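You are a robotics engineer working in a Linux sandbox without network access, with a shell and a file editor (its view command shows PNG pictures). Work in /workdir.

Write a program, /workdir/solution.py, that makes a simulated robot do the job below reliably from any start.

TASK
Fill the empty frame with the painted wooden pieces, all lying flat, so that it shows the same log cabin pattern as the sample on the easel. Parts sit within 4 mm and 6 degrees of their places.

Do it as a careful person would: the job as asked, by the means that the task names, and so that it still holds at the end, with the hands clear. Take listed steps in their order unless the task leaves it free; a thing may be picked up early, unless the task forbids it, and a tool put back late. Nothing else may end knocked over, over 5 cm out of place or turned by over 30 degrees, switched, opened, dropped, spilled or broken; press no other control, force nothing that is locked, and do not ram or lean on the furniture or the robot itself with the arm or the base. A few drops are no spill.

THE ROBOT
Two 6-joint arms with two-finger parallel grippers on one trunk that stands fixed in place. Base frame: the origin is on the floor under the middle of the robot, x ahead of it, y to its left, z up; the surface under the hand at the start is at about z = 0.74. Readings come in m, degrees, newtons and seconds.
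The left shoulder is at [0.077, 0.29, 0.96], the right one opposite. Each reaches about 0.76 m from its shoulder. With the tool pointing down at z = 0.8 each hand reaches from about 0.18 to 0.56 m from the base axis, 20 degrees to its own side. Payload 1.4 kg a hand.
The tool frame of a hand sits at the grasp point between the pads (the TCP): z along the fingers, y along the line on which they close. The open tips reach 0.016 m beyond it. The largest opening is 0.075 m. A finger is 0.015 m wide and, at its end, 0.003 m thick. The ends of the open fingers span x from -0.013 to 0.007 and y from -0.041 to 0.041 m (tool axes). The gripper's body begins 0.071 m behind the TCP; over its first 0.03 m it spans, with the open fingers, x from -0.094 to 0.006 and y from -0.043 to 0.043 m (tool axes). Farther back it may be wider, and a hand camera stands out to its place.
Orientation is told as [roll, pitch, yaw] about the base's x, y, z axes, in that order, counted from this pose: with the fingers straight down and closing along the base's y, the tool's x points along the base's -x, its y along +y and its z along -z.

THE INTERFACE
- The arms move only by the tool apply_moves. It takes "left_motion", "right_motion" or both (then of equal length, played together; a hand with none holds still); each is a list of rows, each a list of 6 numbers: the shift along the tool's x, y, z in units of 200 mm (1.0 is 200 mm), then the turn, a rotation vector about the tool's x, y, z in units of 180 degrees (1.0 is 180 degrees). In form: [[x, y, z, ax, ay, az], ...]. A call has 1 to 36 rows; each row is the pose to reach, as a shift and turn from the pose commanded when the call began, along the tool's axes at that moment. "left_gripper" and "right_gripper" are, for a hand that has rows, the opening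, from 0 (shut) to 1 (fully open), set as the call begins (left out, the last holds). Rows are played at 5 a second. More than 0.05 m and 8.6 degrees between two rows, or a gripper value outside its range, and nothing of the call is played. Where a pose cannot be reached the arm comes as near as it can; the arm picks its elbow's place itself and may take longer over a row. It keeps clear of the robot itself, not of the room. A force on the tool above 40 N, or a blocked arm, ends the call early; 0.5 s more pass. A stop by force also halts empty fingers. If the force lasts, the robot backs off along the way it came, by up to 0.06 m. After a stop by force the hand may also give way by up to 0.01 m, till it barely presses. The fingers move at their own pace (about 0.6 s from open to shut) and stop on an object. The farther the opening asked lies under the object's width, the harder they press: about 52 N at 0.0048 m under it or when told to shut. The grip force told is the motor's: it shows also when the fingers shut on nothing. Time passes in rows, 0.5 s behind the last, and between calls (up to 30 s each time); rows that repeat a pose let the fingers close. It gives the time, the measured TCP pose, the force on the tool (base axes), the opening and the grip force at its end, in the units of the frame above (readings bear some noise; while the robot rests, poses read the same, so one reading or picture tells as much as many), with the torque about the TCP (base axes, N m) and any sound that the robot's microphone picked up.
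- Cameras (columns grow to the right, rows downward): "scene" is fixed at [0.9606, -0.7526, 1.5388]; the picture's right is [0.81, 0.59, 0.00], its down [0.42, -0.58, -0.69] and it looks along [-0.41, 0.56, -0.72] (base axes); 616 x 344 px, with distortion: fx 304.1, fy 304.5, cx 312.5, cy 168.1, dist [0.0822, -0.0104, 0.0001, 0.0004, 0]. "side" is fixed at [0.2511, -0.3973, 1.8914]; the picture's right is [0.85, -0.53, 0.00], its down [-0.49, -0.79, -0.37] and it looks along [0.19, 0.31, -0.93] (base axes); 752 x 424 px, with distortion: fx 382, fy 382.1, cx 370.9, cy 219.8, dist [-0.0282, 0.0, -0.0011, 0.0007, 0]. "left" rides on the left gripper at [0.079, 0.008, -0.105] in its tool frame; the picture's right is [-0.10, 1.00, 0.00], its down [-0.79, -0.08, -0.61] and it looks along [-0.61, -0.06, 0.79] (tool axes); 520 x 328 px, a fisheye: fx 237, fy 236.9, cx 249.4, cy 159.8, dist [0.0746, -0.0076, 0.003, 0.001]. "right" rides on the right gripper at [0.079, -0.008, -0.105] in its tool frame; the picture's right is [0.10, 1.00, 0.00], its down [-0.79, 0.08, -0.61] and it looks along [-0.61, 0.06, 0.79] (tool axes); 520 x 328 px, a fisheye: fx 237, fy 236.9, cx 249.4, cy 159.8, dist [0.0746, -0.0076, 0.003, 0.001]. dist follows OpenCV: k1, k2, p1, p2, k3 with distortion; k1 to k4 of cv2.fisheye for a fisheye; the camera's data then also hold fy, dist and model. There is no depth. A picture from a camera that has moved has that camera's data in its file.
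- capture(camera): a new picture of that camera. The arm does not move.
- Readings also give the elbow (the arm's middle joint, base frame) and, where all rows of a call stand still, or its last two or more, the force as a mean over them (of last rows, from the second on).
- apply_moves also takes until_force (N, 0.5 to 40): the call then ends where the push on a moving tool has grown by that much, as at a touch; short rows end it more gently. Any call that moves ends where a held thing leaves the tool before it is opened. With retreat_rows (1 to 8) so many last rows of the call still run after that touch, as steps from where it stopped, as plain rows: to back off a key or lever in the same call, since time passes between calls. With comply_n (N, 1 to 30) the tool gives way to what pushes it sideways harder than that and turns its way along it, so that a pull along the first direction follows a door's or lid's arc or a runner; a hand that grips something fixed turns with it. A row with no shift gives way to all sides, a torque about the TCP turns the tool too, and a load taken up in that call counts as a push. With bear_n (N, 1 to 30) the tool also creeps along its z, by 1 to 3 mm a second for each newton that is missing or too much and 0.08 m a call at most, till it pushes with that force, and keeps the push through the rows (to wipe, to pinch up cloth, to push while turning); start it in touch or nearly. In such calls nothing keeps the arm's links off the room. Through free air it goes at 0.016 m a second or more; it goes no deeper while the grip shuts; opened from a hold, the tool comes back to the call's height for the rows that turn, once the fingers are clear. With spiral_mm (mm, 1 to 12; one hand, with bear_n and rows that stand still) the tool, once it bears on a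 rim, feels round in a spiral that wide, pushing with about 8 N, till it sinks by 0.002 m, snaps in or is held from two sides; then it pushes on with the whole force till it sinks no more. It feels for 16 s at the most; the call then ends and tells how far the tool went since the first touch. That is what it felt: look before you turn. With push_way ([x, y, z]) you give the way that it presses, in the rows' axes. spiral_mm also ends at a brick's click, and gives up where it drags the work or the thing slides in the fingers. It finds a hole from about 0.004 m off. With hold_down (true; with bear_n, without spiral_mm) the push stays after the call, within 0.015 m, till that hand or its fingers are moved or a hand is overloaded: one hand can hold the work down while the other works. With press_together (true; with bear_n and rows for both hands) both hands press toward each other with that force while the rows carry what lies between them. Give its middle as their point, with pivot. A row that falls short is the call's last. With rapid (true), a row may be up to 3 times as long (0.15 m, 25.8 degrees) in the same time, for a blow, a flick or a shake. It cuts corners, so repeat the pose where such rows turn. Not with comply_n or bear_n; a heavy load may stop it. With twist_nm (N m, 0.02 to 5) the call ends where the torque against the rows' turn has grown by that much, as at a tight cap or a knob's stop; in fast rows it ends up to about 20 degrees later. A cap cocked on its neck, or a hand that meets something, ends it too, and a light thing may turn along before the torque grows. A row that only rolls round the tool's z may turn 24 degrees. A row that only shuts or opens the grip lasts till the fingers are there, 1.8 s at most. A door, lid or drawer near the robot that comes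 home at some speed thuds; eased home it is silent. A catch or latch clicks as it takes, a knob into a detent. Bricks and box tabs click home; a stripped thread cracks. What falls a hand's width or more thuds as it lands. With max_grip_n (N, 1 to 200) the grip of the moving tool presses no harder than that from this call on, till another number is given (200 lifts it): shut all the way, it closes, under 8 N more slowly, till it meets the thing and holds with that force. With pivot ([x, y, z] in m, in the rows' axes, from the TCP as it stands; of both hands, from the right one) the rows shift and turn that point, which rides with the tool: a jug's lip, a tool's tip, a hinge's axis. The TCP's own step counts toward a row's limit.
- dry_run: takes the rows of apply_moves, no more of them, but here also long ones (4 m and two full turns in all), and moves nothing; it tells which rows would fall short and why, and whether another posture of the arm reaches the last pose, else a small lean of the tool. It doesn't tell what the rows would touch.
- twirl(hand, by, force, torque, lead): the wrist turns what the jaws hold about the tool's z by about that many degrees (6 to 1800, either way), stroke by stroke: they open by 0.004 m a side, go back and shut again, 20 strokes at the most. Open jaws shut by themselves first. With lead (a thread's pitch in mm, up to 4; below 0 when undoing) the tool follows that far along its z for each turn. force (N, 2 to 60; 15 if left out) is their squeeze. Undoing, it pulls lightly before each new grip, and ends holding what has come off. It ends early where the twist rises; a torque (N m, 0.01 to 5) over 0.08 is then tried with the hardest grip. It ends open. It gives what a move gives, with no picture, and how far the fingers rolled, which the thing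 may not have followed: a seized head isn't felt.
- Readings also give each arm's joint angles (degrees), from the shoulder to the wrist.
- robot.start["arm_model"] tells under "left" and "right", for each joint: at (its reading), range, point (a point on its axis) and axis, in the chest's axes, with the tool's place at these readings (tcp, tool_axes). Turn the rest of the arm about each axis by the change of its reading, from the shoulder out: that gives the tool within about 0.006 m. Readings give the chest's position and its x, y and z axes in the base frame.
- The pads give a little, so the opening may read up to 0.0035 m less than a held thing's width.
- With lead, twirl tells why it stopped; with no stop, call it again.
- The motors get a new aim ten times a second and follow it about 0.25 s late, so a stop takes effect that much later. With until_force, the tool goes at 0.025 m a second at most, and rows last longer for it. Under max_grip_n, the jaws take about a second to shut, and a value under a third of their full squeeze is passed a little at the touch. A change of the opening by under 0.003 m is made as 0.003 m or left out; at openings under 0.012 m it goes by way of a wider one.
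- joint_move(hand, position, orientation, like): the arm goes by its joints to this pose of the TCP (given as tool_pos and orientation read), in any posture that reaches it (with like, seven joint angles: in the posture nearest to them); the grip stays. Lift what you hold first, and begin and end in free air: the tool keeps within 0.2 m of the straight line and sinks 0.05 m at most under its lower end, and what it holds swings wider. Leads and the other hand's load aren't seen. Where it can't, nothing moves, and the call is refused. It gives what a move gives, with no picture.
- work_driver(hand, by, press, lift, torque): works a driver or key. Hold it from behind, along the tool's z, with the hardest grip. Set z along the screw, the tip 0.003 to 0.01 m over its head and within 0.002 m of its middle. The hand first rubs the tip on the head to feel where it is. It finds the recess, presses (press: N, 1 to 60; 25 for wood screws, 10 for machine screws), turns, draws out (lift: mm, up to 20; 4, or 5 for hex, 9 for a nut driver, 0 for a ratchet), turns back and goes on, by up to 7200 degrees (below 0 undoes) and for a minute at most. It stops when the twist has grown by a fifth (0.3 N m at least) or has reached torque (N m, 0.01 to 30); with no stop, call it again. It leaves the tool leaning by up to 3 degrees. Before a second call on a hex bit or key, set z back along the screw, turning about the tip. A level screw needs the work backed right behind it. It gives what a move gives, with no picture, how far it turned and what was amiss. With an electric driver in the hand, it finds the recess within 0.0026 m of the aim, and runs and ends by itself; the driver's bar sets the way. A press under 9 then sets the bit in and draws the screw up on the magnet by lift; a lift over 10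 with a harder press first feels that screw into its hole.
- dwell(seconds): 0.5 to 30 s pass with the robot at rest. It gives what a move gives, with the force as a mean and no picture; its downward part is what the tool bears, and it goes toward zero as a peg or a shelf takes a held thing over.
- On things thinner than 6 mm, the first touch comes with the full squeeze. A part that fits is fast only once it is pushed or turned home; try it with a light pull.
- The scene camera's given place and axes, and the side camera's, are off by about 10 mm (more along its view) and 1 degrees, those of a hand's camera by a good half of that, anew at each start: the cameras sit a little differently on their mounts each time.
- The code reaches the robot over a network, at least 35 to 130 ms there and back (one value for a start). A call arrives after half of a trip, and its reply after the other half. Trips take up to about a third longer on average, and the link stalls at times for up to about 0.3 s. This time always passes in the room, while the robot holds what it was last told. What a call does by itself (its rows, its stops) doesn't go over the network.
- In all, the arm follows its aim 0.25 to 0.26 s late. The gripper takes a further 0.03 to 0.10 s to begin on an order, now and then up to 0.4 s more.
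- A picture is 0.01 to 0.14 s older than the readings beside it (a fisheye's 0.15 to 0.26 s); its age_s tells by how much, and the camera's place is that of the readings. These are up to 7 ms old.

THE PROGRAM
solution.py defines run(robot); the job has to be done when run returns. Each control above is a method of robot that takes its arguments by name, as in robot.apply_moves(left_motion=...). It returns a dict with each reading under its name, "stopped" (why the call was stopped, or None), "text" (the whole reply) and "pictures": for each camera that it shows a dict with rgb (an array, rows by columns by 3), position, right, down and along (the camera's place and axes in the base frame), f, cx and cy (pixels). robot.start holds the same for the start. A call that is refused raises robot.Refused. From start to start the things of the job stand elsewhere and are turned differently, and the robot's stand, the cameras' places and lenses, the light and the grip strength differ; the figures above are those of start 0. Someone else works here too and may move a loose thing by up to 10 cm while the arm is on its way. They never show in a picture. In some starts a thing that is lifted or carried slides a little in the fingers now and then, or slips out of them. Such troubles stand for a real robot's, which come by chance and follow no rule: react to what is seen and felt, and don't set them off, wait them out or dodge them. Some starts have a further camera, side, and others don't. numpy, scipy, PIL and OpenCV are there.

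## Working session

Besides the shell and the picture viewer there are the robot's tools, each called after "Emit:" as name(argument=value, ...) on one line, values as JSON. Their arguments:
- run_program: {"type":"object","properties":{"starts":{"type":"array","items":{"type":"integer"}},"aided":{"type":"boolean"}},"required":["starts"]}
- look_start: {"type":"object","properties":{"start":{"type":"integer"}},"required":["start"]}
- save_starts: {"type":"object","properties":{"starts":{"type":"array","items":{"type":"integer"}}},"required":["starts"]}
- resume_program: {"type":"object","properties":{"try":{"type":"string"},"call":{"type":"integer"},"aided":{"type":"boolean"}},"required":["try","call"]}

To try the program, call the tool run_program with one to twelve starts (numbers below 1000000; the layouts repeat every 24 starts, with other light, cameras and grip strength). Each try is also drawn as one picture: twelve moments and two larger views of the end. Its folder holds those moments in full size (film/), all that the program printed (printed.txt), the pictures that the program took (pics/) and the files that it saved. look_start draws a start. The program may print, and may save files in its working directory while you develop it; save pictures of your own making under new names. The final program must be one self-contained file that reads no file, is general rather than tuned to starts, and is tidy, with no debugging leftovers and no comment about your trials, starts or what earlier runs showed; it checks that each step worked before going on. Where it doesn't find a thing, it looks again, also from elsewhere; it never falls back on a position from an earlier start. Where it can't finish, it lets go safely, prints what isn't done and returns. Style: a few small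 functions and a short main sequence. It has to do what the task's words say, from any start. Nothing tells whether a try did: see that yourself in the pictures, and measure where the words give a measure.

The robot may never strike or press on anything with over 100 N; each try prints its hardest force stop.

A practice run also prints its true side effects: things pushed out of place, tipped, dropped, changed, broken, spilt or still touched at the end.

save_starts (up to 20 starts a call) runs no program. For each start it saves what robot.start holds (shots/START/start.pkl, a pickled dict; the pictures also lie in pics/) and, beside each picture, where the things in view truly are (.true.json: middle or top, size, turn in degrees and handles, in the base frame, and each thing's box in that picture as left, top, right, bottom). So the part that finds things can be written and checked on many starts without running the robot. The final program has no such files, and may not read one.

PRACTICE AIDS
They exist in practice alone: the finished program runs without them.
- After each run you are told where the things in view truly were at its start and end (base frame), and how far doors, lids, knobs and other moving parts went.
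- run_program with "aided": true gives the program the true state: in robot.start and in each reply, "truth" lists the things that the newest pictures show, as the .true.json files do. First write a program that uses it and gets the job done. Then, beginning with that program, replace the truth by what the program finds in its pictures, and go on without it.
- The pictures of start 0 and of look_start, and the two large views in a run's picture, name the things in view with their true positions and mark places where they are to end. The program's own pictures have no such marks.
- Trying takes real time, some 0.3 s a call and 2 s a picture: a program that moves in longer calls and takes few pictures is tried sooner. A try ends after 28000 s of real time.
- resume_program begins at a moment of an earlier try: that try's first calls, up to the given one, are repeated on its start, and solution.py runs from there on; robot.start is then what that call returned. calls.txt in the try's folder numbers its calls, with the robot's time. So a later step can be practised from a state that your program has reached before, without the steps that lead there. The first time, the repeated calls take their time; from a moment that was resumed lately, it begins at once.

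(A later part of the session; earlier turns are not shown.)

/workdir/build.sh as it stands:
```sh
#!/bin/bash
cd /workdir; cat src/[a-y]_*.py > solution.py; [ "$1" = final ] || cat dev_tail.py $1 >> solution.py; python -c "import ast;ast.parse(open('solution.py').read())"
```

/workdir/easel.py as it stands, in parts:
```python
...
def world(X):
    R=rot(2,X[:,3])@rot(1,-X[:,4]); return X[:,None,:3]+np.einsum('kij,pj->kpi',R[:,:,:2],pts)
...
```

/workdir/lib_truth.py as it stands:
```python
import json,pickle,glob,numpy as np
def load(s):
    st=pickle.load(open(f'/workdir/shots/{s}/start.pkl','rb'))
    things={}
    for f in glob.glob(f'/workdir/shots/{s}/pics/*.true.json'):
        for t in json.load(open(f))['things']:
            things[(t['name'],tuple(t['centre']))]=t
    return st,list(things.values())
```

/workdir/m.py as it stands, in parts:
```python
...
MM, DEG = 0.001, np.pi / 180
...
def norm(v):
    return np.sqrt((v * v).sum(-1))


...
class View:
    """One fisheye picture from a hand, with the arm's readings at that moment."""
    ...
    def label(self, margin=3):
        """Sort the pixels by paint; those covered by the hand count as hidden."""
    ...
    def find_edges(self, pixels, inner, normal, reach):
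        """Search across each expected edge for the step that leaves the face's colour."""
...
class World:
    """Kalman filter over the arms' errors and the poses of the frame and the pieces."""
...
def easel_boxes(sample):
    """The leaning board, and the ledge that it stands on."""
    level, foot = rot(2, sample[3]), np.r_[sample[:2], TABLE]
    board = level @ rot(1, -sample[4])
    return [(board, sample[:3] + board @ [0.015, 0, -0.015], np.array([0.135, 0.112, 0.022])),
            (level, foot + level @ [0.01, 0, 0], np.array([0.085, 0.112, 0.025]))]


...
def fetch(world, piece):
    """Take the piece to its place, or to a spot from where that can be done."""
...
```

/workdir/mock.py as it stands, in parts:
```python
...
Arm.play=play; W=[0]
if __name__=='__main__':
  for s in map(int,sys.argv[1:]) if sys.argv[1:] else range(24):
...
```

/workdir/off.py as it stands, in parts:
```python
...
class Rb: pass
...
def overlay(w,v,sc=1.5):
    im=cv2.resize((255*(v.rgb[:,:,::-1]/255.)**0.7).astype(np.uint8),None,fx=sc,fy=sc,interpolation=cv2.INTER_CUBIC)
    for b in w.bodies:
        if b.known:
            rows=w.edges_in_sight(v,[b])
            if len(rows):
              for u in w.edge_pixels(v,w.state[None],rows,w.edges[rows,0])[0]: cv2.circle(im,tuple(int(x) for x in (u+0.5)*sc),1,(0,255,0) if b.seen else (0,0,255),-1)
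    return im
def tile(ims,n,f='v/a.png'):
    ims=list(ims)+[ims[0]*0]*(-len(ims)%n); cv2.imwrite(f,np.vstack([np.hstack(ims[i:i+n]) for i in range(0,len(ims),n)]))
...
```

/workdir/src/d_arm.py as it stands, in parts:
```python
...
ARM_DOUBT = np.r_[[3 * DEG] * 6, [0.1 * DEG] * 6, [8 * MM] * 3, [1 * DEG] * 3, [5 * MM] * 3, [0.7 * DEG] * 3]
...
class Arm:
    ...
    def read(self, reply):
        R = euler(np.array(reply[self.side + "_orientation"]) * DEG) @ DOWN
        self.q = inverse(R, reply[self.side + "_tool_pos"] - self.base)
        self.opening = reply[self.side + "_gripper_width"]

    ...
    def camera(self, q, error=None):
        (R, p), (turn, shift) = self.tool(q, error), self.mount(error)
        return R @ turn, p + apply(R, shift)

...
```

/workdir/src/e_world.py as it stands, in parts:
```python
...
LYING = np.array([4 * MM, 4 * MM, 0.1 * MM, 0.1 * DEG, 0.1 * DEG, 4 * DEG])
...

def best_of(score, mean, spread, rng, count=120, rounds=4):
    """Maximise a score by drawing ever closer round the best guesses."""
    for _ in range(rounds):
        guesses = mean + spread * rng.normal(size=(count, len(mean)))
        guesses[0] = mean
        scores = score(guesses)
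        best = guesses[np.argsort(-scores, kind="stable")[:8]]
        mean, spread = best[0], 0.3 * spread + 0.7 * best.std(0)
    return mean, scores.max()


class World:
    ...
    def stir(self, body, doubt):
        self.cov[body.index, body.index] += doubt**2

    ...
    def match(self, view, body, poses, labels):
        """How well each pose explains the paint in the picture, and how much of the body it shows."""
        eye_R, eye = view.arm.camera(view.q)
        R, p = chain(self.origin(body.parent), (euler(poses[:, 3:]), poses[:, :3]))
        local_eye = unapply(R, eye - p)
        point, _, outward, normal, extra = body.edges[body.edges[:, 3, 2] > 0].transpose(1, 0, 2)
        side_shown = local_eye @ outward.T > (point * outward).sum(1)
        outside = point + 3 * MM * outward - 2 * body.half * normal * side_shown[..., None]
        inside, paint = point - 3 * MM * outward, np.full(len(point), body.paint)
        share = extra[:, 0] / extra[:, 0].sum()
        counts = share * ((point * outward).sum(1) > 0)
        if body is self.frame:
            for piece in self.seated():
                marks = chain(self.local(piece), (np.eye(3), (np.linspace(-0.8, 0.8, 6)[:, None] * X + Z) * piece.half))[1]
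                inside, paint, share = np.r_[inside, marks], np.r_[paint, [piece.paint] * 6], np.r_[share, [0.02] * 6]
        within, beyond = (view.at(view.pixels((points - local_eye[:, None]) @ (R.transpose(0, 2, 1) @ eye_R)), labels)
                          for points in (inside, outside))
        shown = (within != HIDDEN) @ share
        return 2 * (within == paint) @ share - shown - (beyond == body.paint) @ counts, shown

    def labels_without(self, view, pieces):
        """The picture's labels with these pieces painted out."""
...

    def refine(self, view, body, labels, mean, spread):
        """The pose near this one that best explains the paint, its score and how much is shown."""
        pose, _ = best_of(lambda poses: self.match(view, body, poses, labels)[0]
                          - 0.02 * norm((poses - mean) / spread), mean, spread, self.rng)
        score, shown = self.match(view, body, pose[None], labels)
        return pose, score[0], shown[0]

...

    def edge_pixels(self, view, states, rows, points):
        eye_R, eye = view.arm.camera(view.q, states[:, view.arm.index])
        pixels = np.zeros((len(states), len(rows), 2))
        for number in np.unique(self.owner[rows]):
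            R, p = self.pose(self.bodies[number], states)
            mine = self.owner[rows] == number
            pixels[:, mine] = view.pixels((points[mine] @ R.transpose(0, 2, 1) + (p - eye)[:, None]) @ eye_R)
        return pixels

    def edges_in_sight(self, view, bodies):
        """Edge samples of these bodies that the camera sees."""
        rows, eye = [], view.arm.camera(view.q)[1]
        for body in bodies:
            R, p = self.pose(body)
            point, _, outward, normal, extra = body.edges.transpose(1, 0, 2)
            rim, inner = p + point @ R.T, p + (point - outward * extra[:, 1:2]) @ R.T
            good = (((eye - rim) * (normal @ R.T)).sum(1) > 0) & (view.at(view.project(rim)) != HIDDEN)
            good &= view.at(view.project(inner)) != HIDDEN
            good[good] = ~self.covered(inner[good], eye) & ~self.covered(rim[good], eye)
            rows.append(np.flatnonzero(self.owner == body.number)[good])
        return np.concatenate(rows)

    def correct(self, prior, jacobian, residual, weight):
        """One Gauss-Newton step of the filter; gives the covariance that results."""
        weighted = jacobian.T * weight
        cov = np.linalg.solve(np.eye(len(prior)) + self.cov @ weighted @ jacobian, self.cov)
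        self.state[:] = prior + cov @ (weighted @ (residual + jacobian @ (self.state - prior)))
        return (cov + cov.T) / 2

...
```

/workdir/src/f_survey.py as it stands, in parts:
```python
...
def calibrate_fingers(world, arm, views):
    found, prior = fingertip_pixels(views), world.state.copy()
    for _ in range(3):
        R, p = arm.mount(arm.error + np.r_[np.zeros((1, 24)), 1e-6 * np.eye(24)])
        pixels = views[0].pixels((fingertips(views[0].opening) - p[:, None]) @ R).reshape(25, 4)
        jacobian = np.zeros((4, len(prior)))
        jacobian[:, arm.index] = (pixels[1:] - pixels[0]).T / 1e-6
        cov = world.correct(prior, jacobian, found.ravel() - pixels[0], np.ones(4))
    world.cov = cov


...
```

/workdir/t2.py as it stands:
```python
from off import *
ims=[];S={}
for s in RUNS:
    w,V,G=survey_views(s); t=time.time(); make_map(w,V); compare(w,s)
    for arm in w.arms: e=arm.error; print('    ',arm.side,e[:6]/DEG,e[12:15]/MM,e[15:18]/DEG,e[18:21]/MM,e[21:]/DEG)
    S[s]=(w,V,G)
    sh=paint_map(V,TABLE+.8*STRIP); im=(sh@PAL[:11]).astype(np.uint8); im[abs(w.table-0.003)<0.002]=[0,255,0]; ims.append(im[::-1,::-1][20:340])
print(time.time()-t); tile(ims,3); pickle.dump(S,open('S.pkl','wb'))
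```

Emit:
run_program(starts=[3,4])

```text
start 3: the program ran to its end; ended at 206 s after 152 calls; force stops 0; side effects: none; picture: runs/015_start3/film.png
truly, at the start (base frame, m): empty frame middle [0.381, -0.044, 0.747], turned -92.0 degrees; red wooden square middle [0.671, 0.177, 0.749], turned 91.0 degrees; white wooden strip middle [0.446, -0.353, 0.749], turned -56.0 degrees; white wooden strip middle [0.557, -0.144, 0.749], turned 26.0 degrees; green wooden strip middle [0.395, 0.431, 0.749], turned -94.0 degrees; green wooden strip middle [0.488, 0.407, 0.749], turned -27.0 degrees; yellow wooden strip middle [0.376, 0.138, 0.749], turned 57.0 degrees; yellow wooden strip middle [0.693, -0.266, 0.749], turned 30.0 degrees; blue wooden strip middle [0.528, 0.321, 0.749], turned 37.0 degrees; blue wooden strip middle [0.456, -0.262, 0.749], turned -177.0 degrees; pink wooden strip middle [0.687, -0.178, 0.749], turned 178.0 degrees; pink wooden strip middle [0.461, -0.521, 0.749], turned 22.0 degrees; purple wooden strip middle [0.511, 0.213, 0.749], turned -15.0 degrees; purple wooden strip middle [0.328, -0.27, 0.749], turned -60.0 degrees; cream wooden strip middle [0.319, 0.253, 0.749], turned 144.0 degrees; cream wooden strip middle [0.475, -0.2, 0.749], turned -8.0 degrees
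truly, at the end (base frame, m): empty frame middle [0.381, -0.043, 0.747], turned -92.0 degrees; red wooden square middle [0.671, 0.177, 0.749], turned 91.0 degrees; white wooden strip middle [0.446, -0.353, 0.749], turned -56.0 degrees; white wooden strip middle [0.557, -0.144, 0.749], turned 26.0 degrees; green wooden strip middle [0.395, 0.431, 0.749], turned -94.0 degrees; green wooden strip middle [0.488, 0.407, 0.749], turned -27.0 degrees; yellow wooden strip middle [0.376, 0.138, 0.749], turned 57.0 degrees; yellow wooden strip middle [0.693, -0.266, 0.749], turned 30.0 degrees; blue wooden strip middle [0.528, 0.321, 0.749], turned 37.0 degrees; blue wooden strip middle [0.456, -0.262, 0.749], turned -177.0 degrees; pink wooden strip middle [0.687, -0.178, 0.749], turned 178.0 degrees; pink wooden strip middle [0.461, -0.521, 0.749], turned 22.0 degrees; purple wooden strip middle [0.511, 0.213, 0.749], turned -15.0 degrees; purple wooden strip middle [0.328, -0.27, 0.749], turned -60.0 degrees; cream wooden strip middle [0.319, 0.253, 0.749], turned 144.0 degrees; cream wooden strip middle [0.475, -0.2, 0.749], turned -8.0 degrees
Not done: the teal piece of 180 mm

start 4: the program ran to its end; ended at 192 s after 150 calls; force stops 0; side effects: none; picture: runs/015_start4/film.png
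truly, at the start (base frame, m): empty frame middle [0.498, -0.141, 0.747], turned -88.0 degrees; red wooden square middle [0.572, 0.018, 0.749], turned -40.0 degrees; white wooden strip middle [0.258, -0.439, 0.749], turned 97.0 degrees; white wooden strip middle [0.567, 0.255, 0.749], turned 77.0 degrees; green wooden strip middle [0.247, 0.014, 0.749], turned 112.0 degrees; green wooden strip middle [0.465, 0.313, 0.749], turned 109.0 degrees; yellow wooden strip middle [0.415, 0.09, 0.749], turned 90.0 degrees; yellow wooden strip middle [0.397, -0.492, 0.749], turned -33.0 degrees; blue wooden strip middle [0.446, 0.229, 0.749], turned -175.0 degrees; blue wooden strip middle [0.334, -0.338, 0.749], turned 167.0 degrees; pink wooden strip middle [0.455, -0.306, 0.749], turned -31.0 degrees; pink wooden strip middle [0.556, -0.597, 0.749], turned -86.0 degrees; purple wooden strip middle [0.562, 0.131, 0.749], turned -180.0 degrees; purple wooden strip middle [0.606, -0.457, 0.749], turned 139.0 degrees; cream wooden strip middle [0.346, 0.324, 0.749], turned -24.0 degrees; cream wooden strip middle [0.611, -0.32, 0.749], turned 168.0 degrees
truly, at the end (base frame, m): empty frame middle [0.498, -0.141, 0.747], turned -88.0 degrees; red wooden square middle [0.572, 0.018, 0.749], turned -40.0 degrees; white wooden strip middle [0.258, -0.439, 0.749], turned 97.0 degrees; white wooden strip middle [0.567, 0.255, 0.749], turned 77.0 degrees; green wooden strip middle [0.247, 0.014, 0.749], turned 112.0 degrees; green wooden strip middle [0.465, 0.313, 0.749], turned 109.0 degrees; yellow wooden strip middle [0.415, 0.09, 0.749], turned 90.0 degrees; yellow wooden strip middle [0.397, -0.492, 0.749], turned -33.0 degrees; blue wooden strip middle [0.446, 0.229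, 0.749], turned -175.0 degrees; blue wooden strip middle [0.334, -0.338, 0.749], turned 167.0 degrees; pink wooden strip middle [0.455, -0.306, 0.749], turned -31.0 degrees; pink wooden strip middle [0.556, -0.597, 0.749], turned -86.0 degrees; purple wooden strip middle [0.562, 0.131, 0.749], turned -180.0 degrees; purple wooden strip middle [0.606, -0.457, 0.749], turned 139.0 degrees; cream wooden strip middle [0.346, 0.324, 0.749], turned -24.0 degrees; cream wooden strip middle [0.611, -0.32, 0.749], turned 168.0 degrees
Not done: the teal piece of 180 mm
```

```bash
cd /workdir; cut -c1-190 runs/015_start3/log.txt | head -44; cat > dv.py <<'E'
from off import *
def world_of(run,snap):
    M=pickle.load(open(f'runs/{run}/dbg/map.pkl','rb')); rb=Rb(); rb.start=load(0)[0]; w=World(rb)
    w.sample=M['sample']; w.easel=easel_boxes(w.sample); w.table=M['table'].astype(np.float32)
    for a,g in zip(w.arms,M['mounts']): a.given_mount=g
    restore(w,snap if snap is not None else M['snap']); return w,M
def restore(w,s):
    w.state[:]=s['state']; w.cov=s['cov'].astype(float)
    for b,(par,k,play) in zip(w.bodies,s['b']): b.parent={None:None,'frame':w.frame,'right':w.arms[0],'left':w.arms[1]}[par]; b.known=k; b.play=play
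    for a,x in zip(w.arms,s['arms']): a.q,a.q_seen,a.opening,a.balance,a.friction,a.sag,a.aim=x
def mkview(w,side,q,opening,png,lens):
    v=View.__new__(View); v.arm=w.arms[side=='left']; v.q=q; v.opening=opening; v.rgb=cv2.imdecode(png,1); v.size=np.array(v.rgb.shape[1::-1]); v.focal,v.centre,v.lens=lens; v.label(); return v
def get(run,n,when='after'):
    d=pickle.load(open(f'runs/{run}/dbg/{n:03d}.pkl','rb')); w,M=world_of(run,d[when]); v=mkview(w,d['side'],d['q'],d['opening'],d['png'],d['lens'])
    for b,s,f in zip(w.bodies,d['seen'],d['fit']): b.seen=s; b.fit=f
    return w,v
def show(run,ns,cols=3,sc=1.25,when='after',raw=False,crop=None):
    ims=[]
    for n in ns:
        w,v=get(run,n,when)
        if raw:
            for b in w.bodies: b.known=False
        im=overlay(w,v,sc)
        if crop: im=im[int(crop[1]*sc):int(crop[3]*sc),int(crop[0]*sc):int(crop[2]*sc)].copy()
        cv2.putText(im,str(n),(4,18),0,.6,(255,255,0),2); ims.append(im)
    tile(ims,cols)
if __name__=='__main__':
    ns=list(map(int,sys.argv[2:])); show(sys.argv[1],ns,3 if len(ns)>4 else 2,1.0 if len(ns)>4 else 1.4)
E
python dv.py 015_start3 1 2 3 4 5 6 7 8 9
```

```text
[c48 l0] map: missing []
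[c48 l0] lay teal piece of 180 mm
[c48 l0] pick left teal piece of 180 mm tilt -10 roll 0 along 20
[c50 l1]   look l 0.13s frame 1 0.77 [390.2 -35.9] -0.1
[c51 l1]     glide [  4.1  -1.1 -42. ] miss [-1.5 -0.5  0.5] [-0.2  0.4 -0. ] dq [-0.0, -0.0, -0.12, 0.46, 0.32, -0.02] 
[c52 l2]   look l 0.11s frame 1 0.72 [390.1 -36. ] -0.1
[c53 l2]     glide [  1.3  -0.3 -16.6] miss [-0.7  0.7 -0.1] [ 0.1 -0.1 -0. ] dq [0.02, -0.27, 0.53, -0.33, -0.1, 0.06] 
[c54 l2]     shut [0.0166, 0.075]
[c55 l2]     glide [ 0.  0. 50.] miss [-0.7  0.8 -2.4] [0.1 0.4 0.1] dq [0.07, 0.36, -0.09, 0.13, 0.03, -0.03] 
[c56 l3]   look l 0.13s frame 1 0.77 [389.6 -36.3] -0.1 held 1 0.85 [ 17.8   0.2 -21.7] [  0.2  -9.7 180.1]
[c56 l3]  -> pick True
[c56 l3] seat left teal piece of 180 mm short 0
[c58 l4]   look l 0.15s frame 1 0.66 [389.6 -36.8] -0.4 held 1 0.92 [ 17.7   0.2 -21.6] [  0.2  -9.5 180.1]
[c59 l4]     glide [ -0.4   1.9 -25.1] miss [-1.8  0.6 -2.6] [ 0.3  0.4 -0.1] dq [-0.08, 0.34, 0.09, 0.06, 0.03, 0.02] 
[c60 l5]   look l 0.15s frame 1 0.79 [389.6 -36.8] -0.5 held 1 0.90 [ 18.    0.2 -21.6] [  0.1  -9.7 180.2]
[c61 l5]     glide [  1.9  -0.4 -12.3] miss [-0.7  0.6 -0.7] [ 0.5  0.3 -0. ] dq [-0.08, 0.34, -0.42, 0.59, -0.21, -0.04] 
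[c62 l5]     glide [7.2 5.8 0.7] miss [-0.3 -1.1 -0.5] [-0.1  0.1 -0.2] dq [-0.11, 0.13, -0.12, -0.02, 0.11, 0.05] 
[c63 l5]     glide [-1.1  1.2 -7.5] miss [-0.9 -2.2 -0.9] [-0.4  0.2 -0.3] dq [-0.14, 0.13, 0.02, -0.31, 0.48, 0.14] 
[c65 l5]     glide [ 0.  0. 18.] miss [ 1.1 -0.1 -0. ] [-0.  -0.   0.1] dq [0.08, 0.17, -0.3, 0.13, -0.0, -0.02] 
[c66 l5]     glide [ 0.  0. 30.] miss [ 0.2  0.8 -0.2] [-0.   0.1  0.2] dq [0.14, 0.03, 0.01, 0.04, 0.05, -0.07] 
[c67 l6]   look l 0.15s frame 1 0.89 [389.4 -37.6] -0.8
[c67 l6]  -> seat None gaps [ 0.6  0.9 -2.9  0.6 -0.6 -0.8] roll -0.3 fit 0.93
[c67 l6] nudge teal piece of 180 mm
[c69 l6]     shut [0.075, 0.0]
[c70 l7]   look r 0.10s frame 1 0.82 [389.7 -41.7] -0.9
[c71 l7]     glide [  3.7  -2.5 -25.8] miss [-2.6 -3.7 -2.8] [-0.6  0.8  0.1] dq [-0.11, 0.15, 0.51, 0.28, -0.18, -0.22] 
[c72 l8]   look r 0.09s frame 0 0.00 [389.6 -41.8] -0.9
[c73 l8]     glide [  2.7   3.6 -19.3] miss [-1.4  0.2 -0.2] [-0.2  0.1 -0. ] dq [0.17, 0.06, -0.02, 0.16, 0.05, 0.18] 
[c74 l8]     glide [1.5 7.2 0.4] miss [-0.4  0.4 -0.1] [ 0.1  0.2 -0. ] dq [-0.01, 0.08, -0.14, 0.12, -0.23, -0.0] 
[c75 l8]     glide [-0.1 -8.  19.9] miss [ 1.4  0.6 -0.8] [-0.2  0.2 -0.2] dq [-0.09, 0.7, -1.09, 0.65, 0.0, 0.12] 
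[c76 l8]     glide [ 0.  0. 30.] miss [ 0.2  0.4 -0.2] [-0.1  0.1 -0. ] dq [0.01, 0.28, -0.45, 0.31, -0.01, 0.02] 
[c77 l9]   look r 0.10s frame 1 0.77 [389.3 -32.6] -1.2
[c77 l9]  -> nudge True gaps [-3.1  5.1 21.  -1.7  1.9 -1. ] roll -4.2 fit 0.25
[c77 l9] nudge teal piece of 180 mm
[c78 l9]     shut [0.075, 0.0]
[c79 l10]   look r 0.10s frame 1 0.63 [388.1 -30.3] -0.9
[c80 l10]     glide [ -1.5   4.1 -29.9] miss [-0.6  0.6 -0.2] [-0.   0.1 -0.1] dq [0.07, 0.12, -0.19, 0.13, -0.08, 0.18] 
[c81 l11]   look r 0.10s frame 1 0.68 [388.1 -30.2] -1.0
[c82 l11]     glide [  0.6  -0.6 -22. ] miss [ 0.8 -0.4  5. ] [-0.1 -0.2  0.1] dq [-0.03, -0.48, -0.27, 0.72, 0.22, -0.09] 
[c83 l11]     glide [-0.6 11.5 -4.9] miss [-1.2 -7.5  5.6] [-1.4  0.8 -0.1] dq [-0.37, -0.33, -0.41, 2.39, 0.25, -0.24] 
[c84 l11]     glide [-0.2 -8.  19.9] miss [ 1.3 -0.4  0. ] [ 0.  -0.2 -0.2] dq [-0.11, -0.02, 0.03, -0.17, 0.17, 0.09] 
[c85 l11]     glide [ 0.  0. 30.] miss [-0.   0.2 -1.1] [-0.2  0.1 -0. ] dq [0.03, 0.38, -0.4, 0.24, 0.05, 0.05] 
[c86 l12]   look r 0.11s frame 1 0.67 [389.3 -29.7] -1.0
[c86 l12]  -> nudge True gaps [-3.9  6.6 -0.5 -3.9  4.3  1.9] roll 4.2 fit 0.94
```

View /workdir/v/a.png

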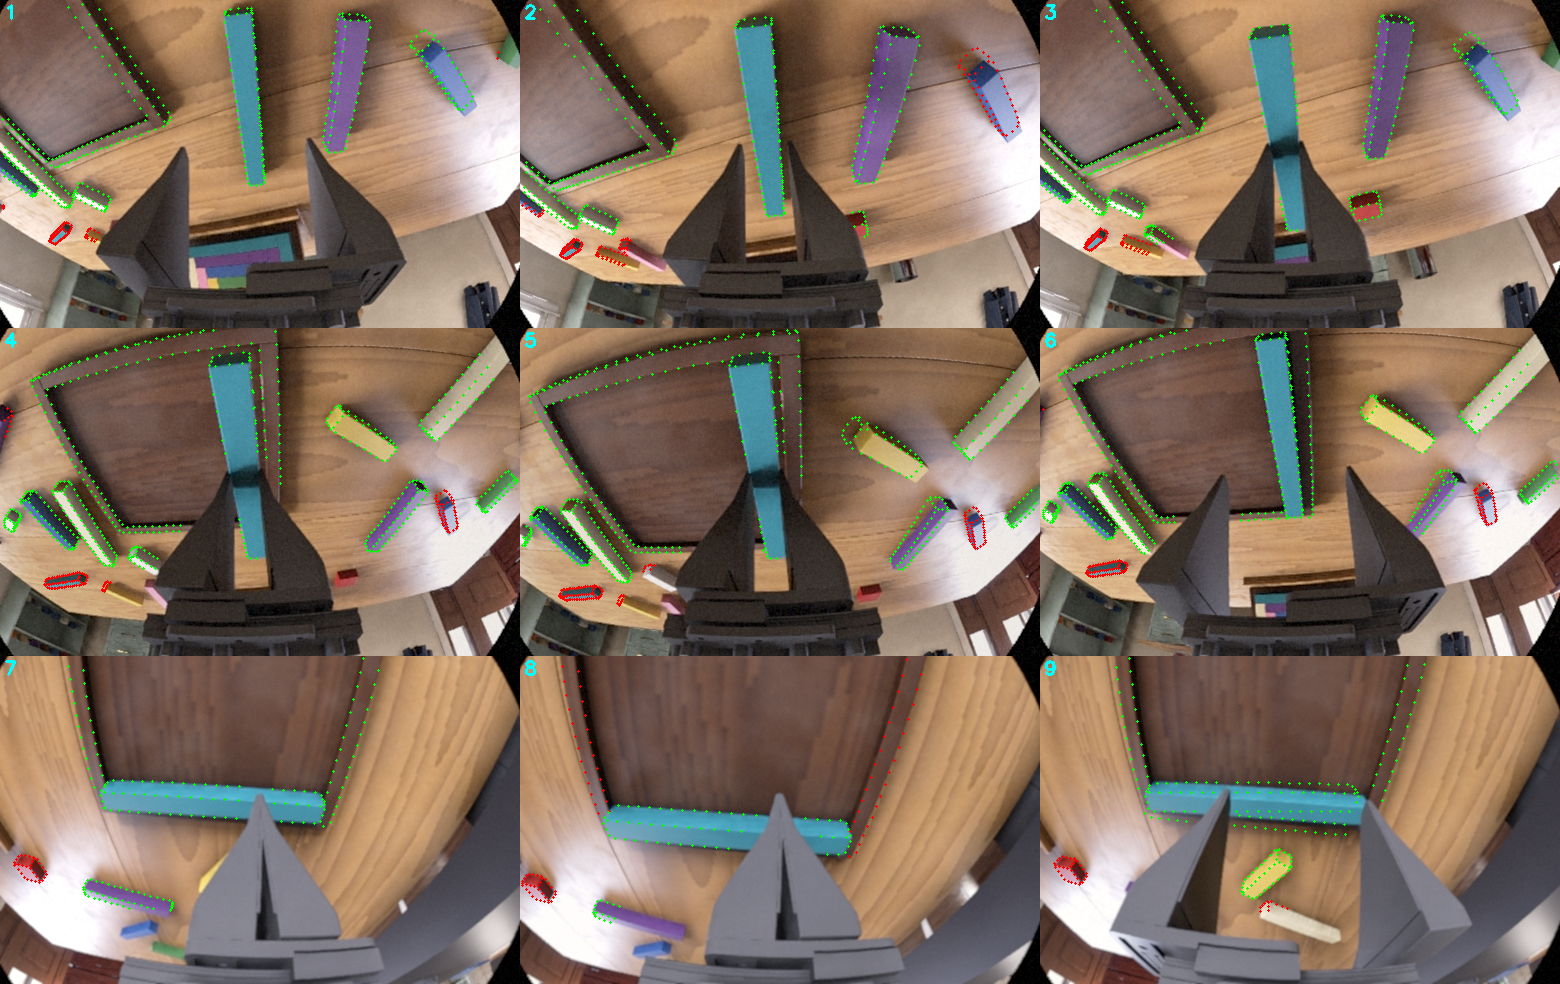

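```bash
cd /workdir; python - <<'E'
from dv import *
ims=[]
for run,n,c in (('015_start3',6,(170,0,330,200)),('015_start3',6,(0,20,160,220)),('015_start3',7,(40,10,200,210))):
    w,v=get(run,n); sc=3.2
    im=overlay(w,v,sc); ims.append(im[int(c[1]*sc):int(c[3]*sc),int(c[0]*sc):int(c[2]*sc)])
tile(ims,3)
E
grep -E "^\S+ \S+  ?(->|pick|seat|nudge|rest)" runs/015_start4/log.txt | cut -c1-150 | head -12
```

```text
[c48 l0] pick right teal piece of 180 mm tilt -10 roll 0 along 20
[c56 l3]  -> pick True
[c56 l3] seat right teal piece of 180 mm short 0
[c67 l6]  -> seat None gaps [ 1.5 -0.7 -4.7  1.5 -0.8 -3.1] roll -0.6 fit 0.90
[c67 l6] nudge teal piece of 180 mm
[c76 l9]  -> nudge True gaps [-0.2  2.9  2.  -0.   6.9 -4.2] roll 3.8 fit 0.97
[c76 l9] nudge teal piece of 180 mm
[c85 l12]  -> nudge True gaps [-0.  -0.8  5.5  0.2 -0.2 -2.8] roll 2.9 fit 0.91
[c85 l12] nudge teal piece of 180 mm
[c95 l15]  -> nudge True gaps [-2.9 11.2 13.3 -2.1  2.7 -1.5] roll 9.1 fit 0.93
[c95 l15] nudge teal piece of 180 mm
[c105 l18]  -> nudge True gaps [ 0.5  6.4 -1.2  0.5  7.1 -3.4] roll 3.2 fit 0.93
```

View /workdir/v/a.png

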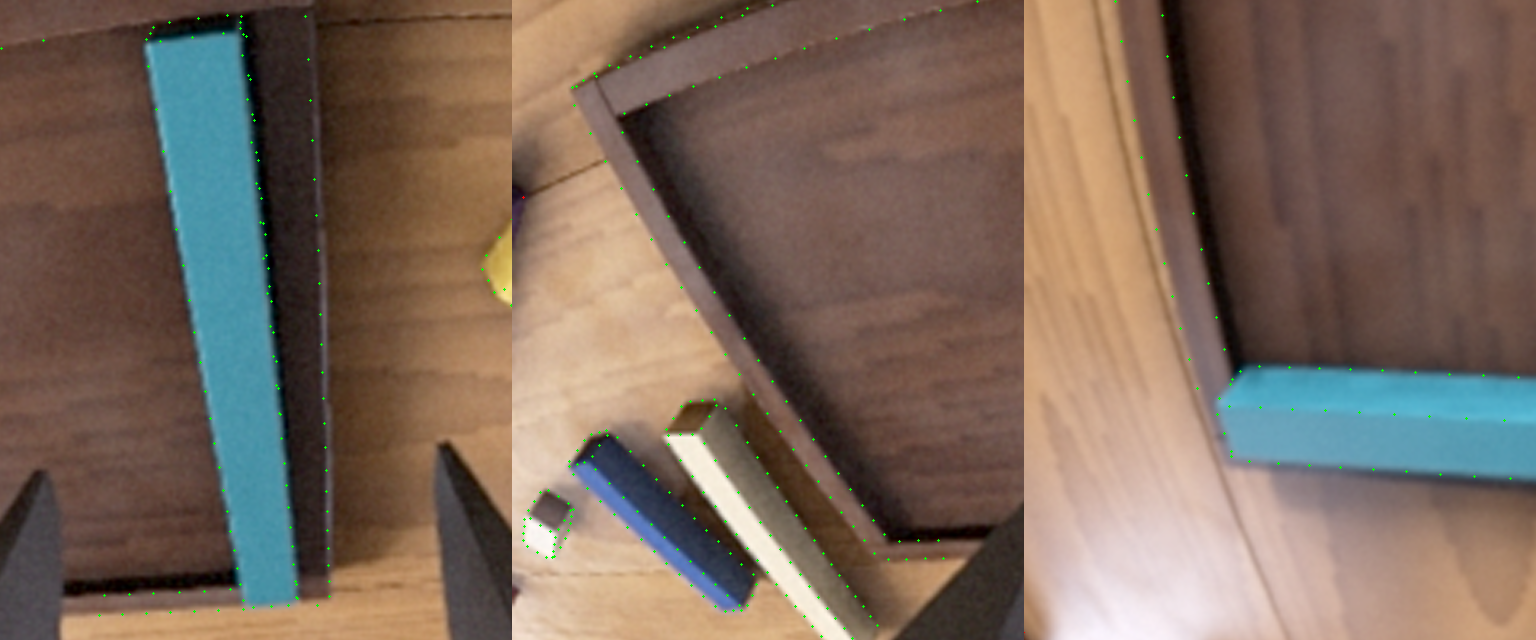

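```bash
cd /workdir; python - <<'E'
f='src/e_world.py'; s=open(f).read()
i=s.index("    def refine("); j=s.index("    def edge_pixels(")
s=s[:i]+'''    def guess(self, view, body, mean, spread):
        """The pose near this one that best explains the paint."""
        labels = self.labels_without(view, [piece for piece in self.pieces if piece is not body and piece.known
                                            and (piece.paint == body.paint or piece.parent is view.arm)])
        return best_of(lambda poses: self.match(view, body, poses, labels)[0]
                       - 0.02 * norm((poses - mean) / spread), mean, spread, self.rng)

'''+s[j:]
s=s.replace("(beyond == body.paint) @ counts, shown","(beyond == body.paint) @ counts").replace("self.match(view, body, poses, labels)[0]\n                       - 0.02","self.match(view, body, poses, labels)\n                       - 0.02").replace('"""How well each pose explains the paint in the picture, and how much of the body it shows."""','"""How well each pose explains the paint in the picture."""')
i=s.index("    def correct(")
s=s[:i]+'''    def correct(self, prior, cov, jacobian, residual, weight):
        """One Gauss-Newton step of the filter; gives the covariance that results."""
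        weighted = jacobian.T * weight
        cov = np.linalg.solve(np.eye(len(prior)) + cov @ (weighted @ jacobian), cov)
        self.state[:] = prior + cov @ (weighted @ (residual + jacobian @ (self.state - prior)))
        return (cov + cov.T) / 2

    def align(self, view, bodies, prior, cov, reaches):
        """Fit the state to the edges in the picture; gives its covariance and notes how well each body fits."""
        rows, result = self.edges_in_sight(view, bodies), cov
        point, tangent, outward, _, extra = self.edges[rows].transpose(1, 0, 2)
        moves = np.zeros((37, len(prior)))
        moves[1 + np.arange(30), np.r_[view.arm.index, self.frame.index]] = 1e-6
        moves[31:, self.pieces[0].index[0]:] = 1e-6 * np.tile(np.eye(6), len(self.pieces))
        clear = agree = np.zeros(len(rows), bool)
        for reach in reaches if len(rows) else ():
            pixels = self.edge_pixels(view, self.state + moves, rows, point)
            inner, ahead = (self.edge_pixels(view, self.state[None], rows, points)[0]
                            for points in (point - outward * extra[:, 1:2], point + 1e-4 * tangent))
            normal = (ahead - pixels[0])[:, ::-1] * [1, -1]
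            normal /= norm(normal)[:, None]
            room = ((pixels[0] - inner) * normal).sum(1)
            normal *= np.where(room < 0, -1, 1)[:, None]
            found, strength = view.find_edges(pixels[0], inner, normal, reach)
            slopes = ((pixels[1:] - pixels[0]) * normal).sum(2).T / 1e-6
            jacobian = np.zeros((len(rows), len(prior)))
            jacobian[np.arange(len(rows))[:, None], 48 + 6 * self.owner[rows, None] + np.arange(6)] = slopes[:, 30:]
            jacobian[:, np.r_[view.arm.index, self.frame.index]] = slopes[:, :30]
            offset, start = ((found - pixels[0]) * normal).sum(1) + SWELL, self.state.copy()
            clear, residual = abs(room) > 1.8, offset
            for _ in range(2):
                weight = 3 * clear * extra[:, 0] * np.clip(strength / 20 - 0.1, 0, 1) / (1 + (residual / (0.3 * reach)) ** 2)
                result = self.correct(prior, cov, jacobian, residual, weight)
                residual = offset - jacobian @ (self.state - start)
            agree = np.clip(strength / 8 - 0.3, 0, 1) * (abs(residual) < 1)
        for body in bodies:
            share = extra[:, 0] * clear * (self.owner[rows] == body.number)
            body.shown, body.fit = share.sum(), share @ agree / (share.sum() + 1)
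        return result

    def align_alone(self, view, bodies, reaches=(7, 5, 3, 2)):
        """Fit each of these bodies by itself, leaving all else as it is."""
        doubt = np.zeros(len(self.state))
        for body in bodies:
            doubt[body.index] = body.play**2
        self.align(view, bodies, self.state.copy(), np.diag(doubt), reaches)

    def recover(self, view, body, mean, spread):
        """Try a pose found by the paint, and keep it if the edges bear it out better."""
        pose, fit, shown = self.state[body.index], body.fit, body.shown
        self.state[body.index], score = self.guess(view, body, mean, spread)
        if score > 0.3:
            self.align_alone(view, [body], (4, 3, 2))
        if score <= 0.3 or body.fit < fit + 0.08:
            self.state[body.index], body.fit, body.shown = pose, fit, shown

    def in_range(self, view, body):
        way = view.arm.camera(view.q)[1] - self.pose(body)[1]
        return body.known and norm(way) < 0.5 and way[2] > 0.35 * norm(way)

    def absorb(self, view):
        """Bring the filter up to date with one picture."""
        arm = view.arm
        passing, keep = arm.index[6:12], np.exp(-abs(view.q - arm.q_seen) / (15 * DEG))
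        self.state[passing] *= keep
        self.cov[passing] *= keep[:, None]
        self.cov[:, passing] *= keep
        self.cov[passing, passing] += (1 - keep**2) * ARM_DOUBT[6:12] ** 2
        arm.q_seen, prior = view.q, self.state.copy()
        view.label()
        for body in self.bodies:
            body.shown = body.fit = 0.0
        for group in ([self.frame], self.pieces):
            group = [body for body in group if self.in_range(view, body)]
            self.align_alone(view, group)
            for body in group:
                if body.shown > 4 and body.fit < 0.65:
                    self.recover(view, body, prior[body.index], 2 * body.play)
        for body in self.bodies:
            body.seen = body.shown > 4 and body.fit > 0.45
            if not body.seen:
                self.state[body.index] = prior[body.index]
        seen = [body for body in self.bodies if body.seen]
        alone, fits = self.state.copy(), [body.fit for body in seen]
        cov = self.align(view, seen, prior, self.cov, (3, 3, 2))
        moved = [body for body, fit in zip(seen, fits) if body.fit < 0.7 * fit and fit > 0.65]
        if moved:
            for body in moved:
                self.stir(body, abs(alone - prior)[body.index] + 0.3 * body.play)
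            self.state[:] = alone
            cov = self.align(view, seen, prior, self.cov, (3, 3, 2))
        self.cov = cov


'''
s=s.replace("        rows, eye = [], view.arm.camera(view.q)[1]","        rows, eye = [np.zeros(0, int)], view.arm.camera(view.q)[1]").replace("\n\n\ndef best_of","\nSWELL = 0.2\n\n\ndef best_of")
open(f,'w').write(s)
f='src/f_survey.py'; s=open(f).read()
s=s.replace("world.correct(prior, jacobian","world.correct(prior, world.cov, jacobian"); open(f,'w').write(s)
E
python t2.py | grep -v "^   "
cat > blind.py <<'E'
LOOSE = LYING
def lay(world, piece):
    for _ in range(4):
        if piece.parent is world.frame: return True
        if not piece.known or not fetch(world, piece): return True
    return True
E
./build.sh blind.py
```

```text
0 missing ['cream0.162'] [] shift [-14.13 -13.71] rot -1.76 err med 0.5 max 2.0 frame 0.2 yaw rms 0.32 scale 0.0021 sample [ 0.85 -0.11  0.84] [-4. 71.]
2 missing [] [] shift [-7.78  0.46] rot 0.19 err med 0.7 max 1.9 frame 1.3 yaw rms 0.57 scale -0.0017 sample [0.74 0.14 0.85] [-9. 66.]
6 missing [] [] shift [-3.94  4.95] rot 0.35 err med 1.0 max 3.6 frame 0.4 yaw rms 0.55 scale 0.0015 sample [ 0.79 -0.02  0.85] [-2. 60.]
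9 missing ['pink0.126'] [] shift [-15.35   1.61] rot 0.38 err med 0.6 max 1.5 frame 0.3 yaw rms 0.46 scale 0.0014 sample [0.78 0.03 0.85] [17. 57.]
13 missing ['cream0.162'] [] shift [ 3.56 -0.37] rot -0.22 err med 0.6 max 2.1 frame 0.3 yaw rms 0.45 scale 0.0007 sample [ 0.7  -0.08  0.84] [ 1. 60.]
15 missing [] [] shift [3.07 5.61] rot 0.51 err med 0.7 max 665.4 frame 1.0 yaw rms 4.77 scale -0.1167 sample [ 0.59 -0.62  0.85] [-52.  62.]
20 missing [] [] shift [-12.74   3.23] rot 0.47 err med 0.6 max 1.2 frame 0.2 yaw rms 0.34 scale 0.0015 sample [0.81 0.01 0.85] [-2. 60.]
23 missing [] [] shift [-8.26 12.18] rot 1.67 err med 0.7 max 1.5 frame 0.3 yaw rms 0.36 scale 0.0001 sample [ 0.76 -0.12  0.85] [-1. 59.]
6.0598673820495605
```

Emit:
run_program(starts=[3,4,21])

```text
start 3: the program ran to its end; ended at 521 s after 357 calls; force stops 0; side effects: none; picture: runs/016_start3/film.png
truly, at the start (base frame, m): empty frame middle [0.381, -0.044, 0.747], turned -92.0 degrees; red wooden square middle [0.671, 0.177, 0.749], turned 91.0 degrees; white wooden strip middle [0.446, -0.353, 0.749], turned -56.0 degrees; white wooden strip middle [0.557, -0.144, 0.749], turned 26.0 degrees; green wooden strip middle [0.395, 0.431, 0.749], turned -94.0 degrees; green wooden strip middle [0.488, 0.407, 0.749], turned -27.0 degrees; yellow wooden strip middle [0.376, 0.138, 0.749], turned 57.0 degrees; yellow wooden strip middle [0.693, -0.266, 0.749], turned 30.0 degrees; blue wooden strip middle [0.528, 0.321, 0.749], turned 37.0 degrees; blue wooden strip middle [0.456, -0.262, 0.749], turned -177.0 degrees; pink wooden strip middle [0.687, -0.178, 0.749], turned 178.0 degrees; pink wooden strip middle [0.461, -0.521, 0.749], turned 22.0 degrees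; purple wooden strip middle [0.511, 0.213, 0.749], turned -15.0 degrees; purple wooden strip middle [0.328, -0.27, 0.749], turned -60.0 degrees; cream wooden strip middle [0.319, 0.253, 0.749], turned 144.0 degrees; cream wooden strip middle [0.475, -0.2, 0.749], turned -8.0 degrees
truly, at the end (base frame, m): empty frame middle [0.386, -0.04, 0.747], turned -91.0 degrees; red wooden square middle [0.677, 0.162, 0.749], turned 101.0 degrees; white wooden strip middle [0.414, -0.038, 0.755], turned 89.0 degrees; white wooden strip middle [0.396, -0.065, 0.755], turned -1.0 degrees; green wooden strip middle [0.36, -0.046, 0.755], turned 89.0 degrees; green wooden strip middle [0.388, -0.011, 0.755], turned -1.0 degrees; yellow wooden strip middle [0.432, -0.04, 0.755], turned -91.0 degrees; yellow wooden strip middle [0.395, -0.084, 0.755], turned -1.0 degrees; blue wooden strip middle [0.342, -0.046, 0.755], turned -91.0 degrees; blue wooden strip middle [0.388, 0.007, 0.755], turned 179.0 degrees; pink wooden strip middle [0.45, -0.04, 0.755], turned -91.0 degrees; pink wooden strip middle [0.395, -0.101, 0.755], turned -1.0 degrees; purple wooden strip middle [0.324, -0.046, 0.755], turned -91.0 degrees; purple wooden strip middle [0.388, 0.025, 0.755], turned -1.0 degrees; cream wooden strip middle [0.468, -0.04, 0.755], turned 89.0 degrees; cream wooden strip middle [0.394, -0.12, 0.755], turned -1.0 degrees

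start 4: the program ran to its end; ended at 344 s after 247 calls; force stops 0; side effects: cabin log7 is still touched; picture: runs/016_start4/film.png
truly, at the start (base frame, m): empty frame middle [0.498, -0.141, 0.747], turned -88.0 degrees; red wooden square middle [0.572, 0.018, 0.749], turned -40.0 degrees; white wooden strip middle [0.258, -0.439, 0.749], turned 97.0 degrees; white wooden strip middle [0.567, 0.255, 0.749], turned 77.0 degrees; green wooden strip middle [0.247, 0.014, 0.749], turned 112.0 degrees; green wooden strip middle [0.465, 0.313, 0.749], turned 109.0 degrees; yellow wooden strip middle [0.415, 0.09, 0.749], turned 90.0 degrees; yellow wooden strip middle [0.397, -0.492, 0.749], turned -33.0 degrees; blue wooden strip middle [0.446, 0.229, 0.749], turned -175.0 degrees; blue wooden strip middle [0.334, -0.338, 0.749], turned 167.0 degrees; pink wooden strip middle [0.455, -0.306, 0.749], turned -31.0 degrees; pink wooden strip middle [0.556, -0.597, 0.749], turned -86.0 degrees; purple wooden strip middle [0.562, 0.131, 0.749], turned -180.0 degrees; purple wooden strip middle [0.606, -0.457, 0.749], turned 139.0 degrees; cream wooden strip middle [0.346, 0.324, 0.749], turned -24.0 degrees; cream wooden strip middle [0.611, -0.32, 0.749], turned 168.0 degrees
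truly, at the end (base frame, m): empty frame middle [0.498, -0.141, 0.747], turned -88.0 degrees; red wooden square middle [0.499, -0.141, 0.755], turned -89.0 degrees; white wooden strip middle [0.528, -0.135, 0.755], turned -87.0 degrees; white wooden strip middle [0.359, 0.008, 0.778], turned -177.0 degrees; green wooden strip middle [0.247, 0.014, 0.749], turned 112.0 degrees; green wooden strip middle [0.355, 0.007, 0.758], turned 78.0 degrees; yellow wooden strip middle [0.546, -0.137, 0.755], turned 91.0 degrees; yellow wooden strip middle [0.397, -0.492, 0.749], turned -33.0 degrees; blue wooden strip middle [0.445, 0.228, 0.795], turned -176.0 degrees; blue wooden strip middle [0.5, -0.094, 0.755], turned -177.0 degrees; pink wooden strip middle [0.564, -0.138, 0.755], turned -89.0 degrees; pink wooden strip middle [0.556, -0.597, 0.749], turned -86.0 degrees; purple wooden strip middle [0.562, 0.131, 0.749], turned -180.0 degrees; purple wooden strip middle [0.602, -0.462, 0.749], turned 139.0 degrees; cream wooden strip middle [0.37, 0.058, 0.749], turned -58.0 degrees; cream wooden strip middle [0.611, -0.32, 0.749], turned 168.0 degrees
ile "solution.py", line 104, in inverse
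    bend = np.arccos(np.clip(cosine, -1, straightest))
                     ~~~~~~~^^^^^^^^^^^^^^^^^^^^^^^^^
    return _wrapfunc(a, 'clip', a_min, a_max, out=out, **kwargs)
    return bound(*args, **kwds)
RecursionError: maximum recursion depth exceeded

start 21: the program ran to its end; ended at 503 s after 355 calls; force stops 0; side effects: none; picture: runs/016_start21/film.png
truly, at the start (base frame, m): empty frame middle [0.405, -0.079, 0.747], turned -3.0 degrees; red wooden square middle [0.601, -0.176, 0.749], turned 118.0 degrees; white wooden strip middle [0.459, -0.227, 0.749], turned 157.0 degrees; white wooden strip middle [0.532, 0.177, 0.749], turned -64.0 degrees; green wooden strip middle [0.57, 0.384, 0.749], turned 160.0 degrees; green wooden strip middle [0.543, 0.273, 0.749], turned -169.0 degrees; yellow wooden strip middle [0.62, 0.072, 0.749], turned 160.0 degrees; yellow wooden strip middle [0.235, -0.301, 0.749], turned -65.0 degrees; blue wooden strip middle [0.657, 0.194, 0.749], turned -1.0 degrees; blue wooden strip middle [0.623, -0.331, 0.749], turned -76.0 degrees; pink wooden strip middle [0.451, -0.373, 0.749], turned 10.0 degrees; pink wooden strip middle [0.297, -0.612, 0.749], turned -159.0 degrees; purple wooden strip middle [0.361, 0.122, 0.749], turned 70.0 degrees; purple wooden strip middle [0.484, -0.447, 0.749], turned 9.0 degrees; cream wooden strip middle [0.324, 0.37, 0.749], turned -154.0 degrees; cream wooden strip middle [0.367, -0.309, 0.749], turned 13.0 degrees
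truly, at the end (base frame, m): empty frame middle [0.406, -0.078, 0.747], turned -3.0 degrees; red wooden square middle [0.406, -0.077, 0.755], turned 87.0 degrees; white wooden strip middle [0.433, -0.078, 0.755], turned -93.0 degrees; white wooden strip middle [0.598, 0.251, 0.749], turned -67.0 degrees; green wooden strip middle [0.378, -0.084, 0.755], turned 87.0 degrees; green wooden strip middle [0.408, -0.05, 0.755], turned 177.0 degrees; yellow wooden strip middle [0.623, 0.08, 0.749], turned 160.0 degrees; yellow wooden strip middle [0.414, -0.114, 0.755], turned 14.0 degrees; blue wooden strip middle [0.361, -0.083, 0.755], turned -93.0 degrees; blue wooden strip middle [0.409, -0.032, 0.755], turned -3.0 degrees; pink wooden strip middle [0.47, -0.081, 0.755], turned 87.0 degrees; pink wooden strip middle [0.412, -0.144, 0.755], turned 177.0 degrees; purple wooden strip middle [0.343, -0.084, 0.755], turned 87.0 degrees; purple wooden strip middle [0.409, -0.014, 0.755], turned -3.0 degrees; cream wooden strip middle [0.488, -0.082, 0.755], turned 87.0 degrees; cream wooden strip middle [0.408, -0.162, 0.762], turned -3.0 degrees
```

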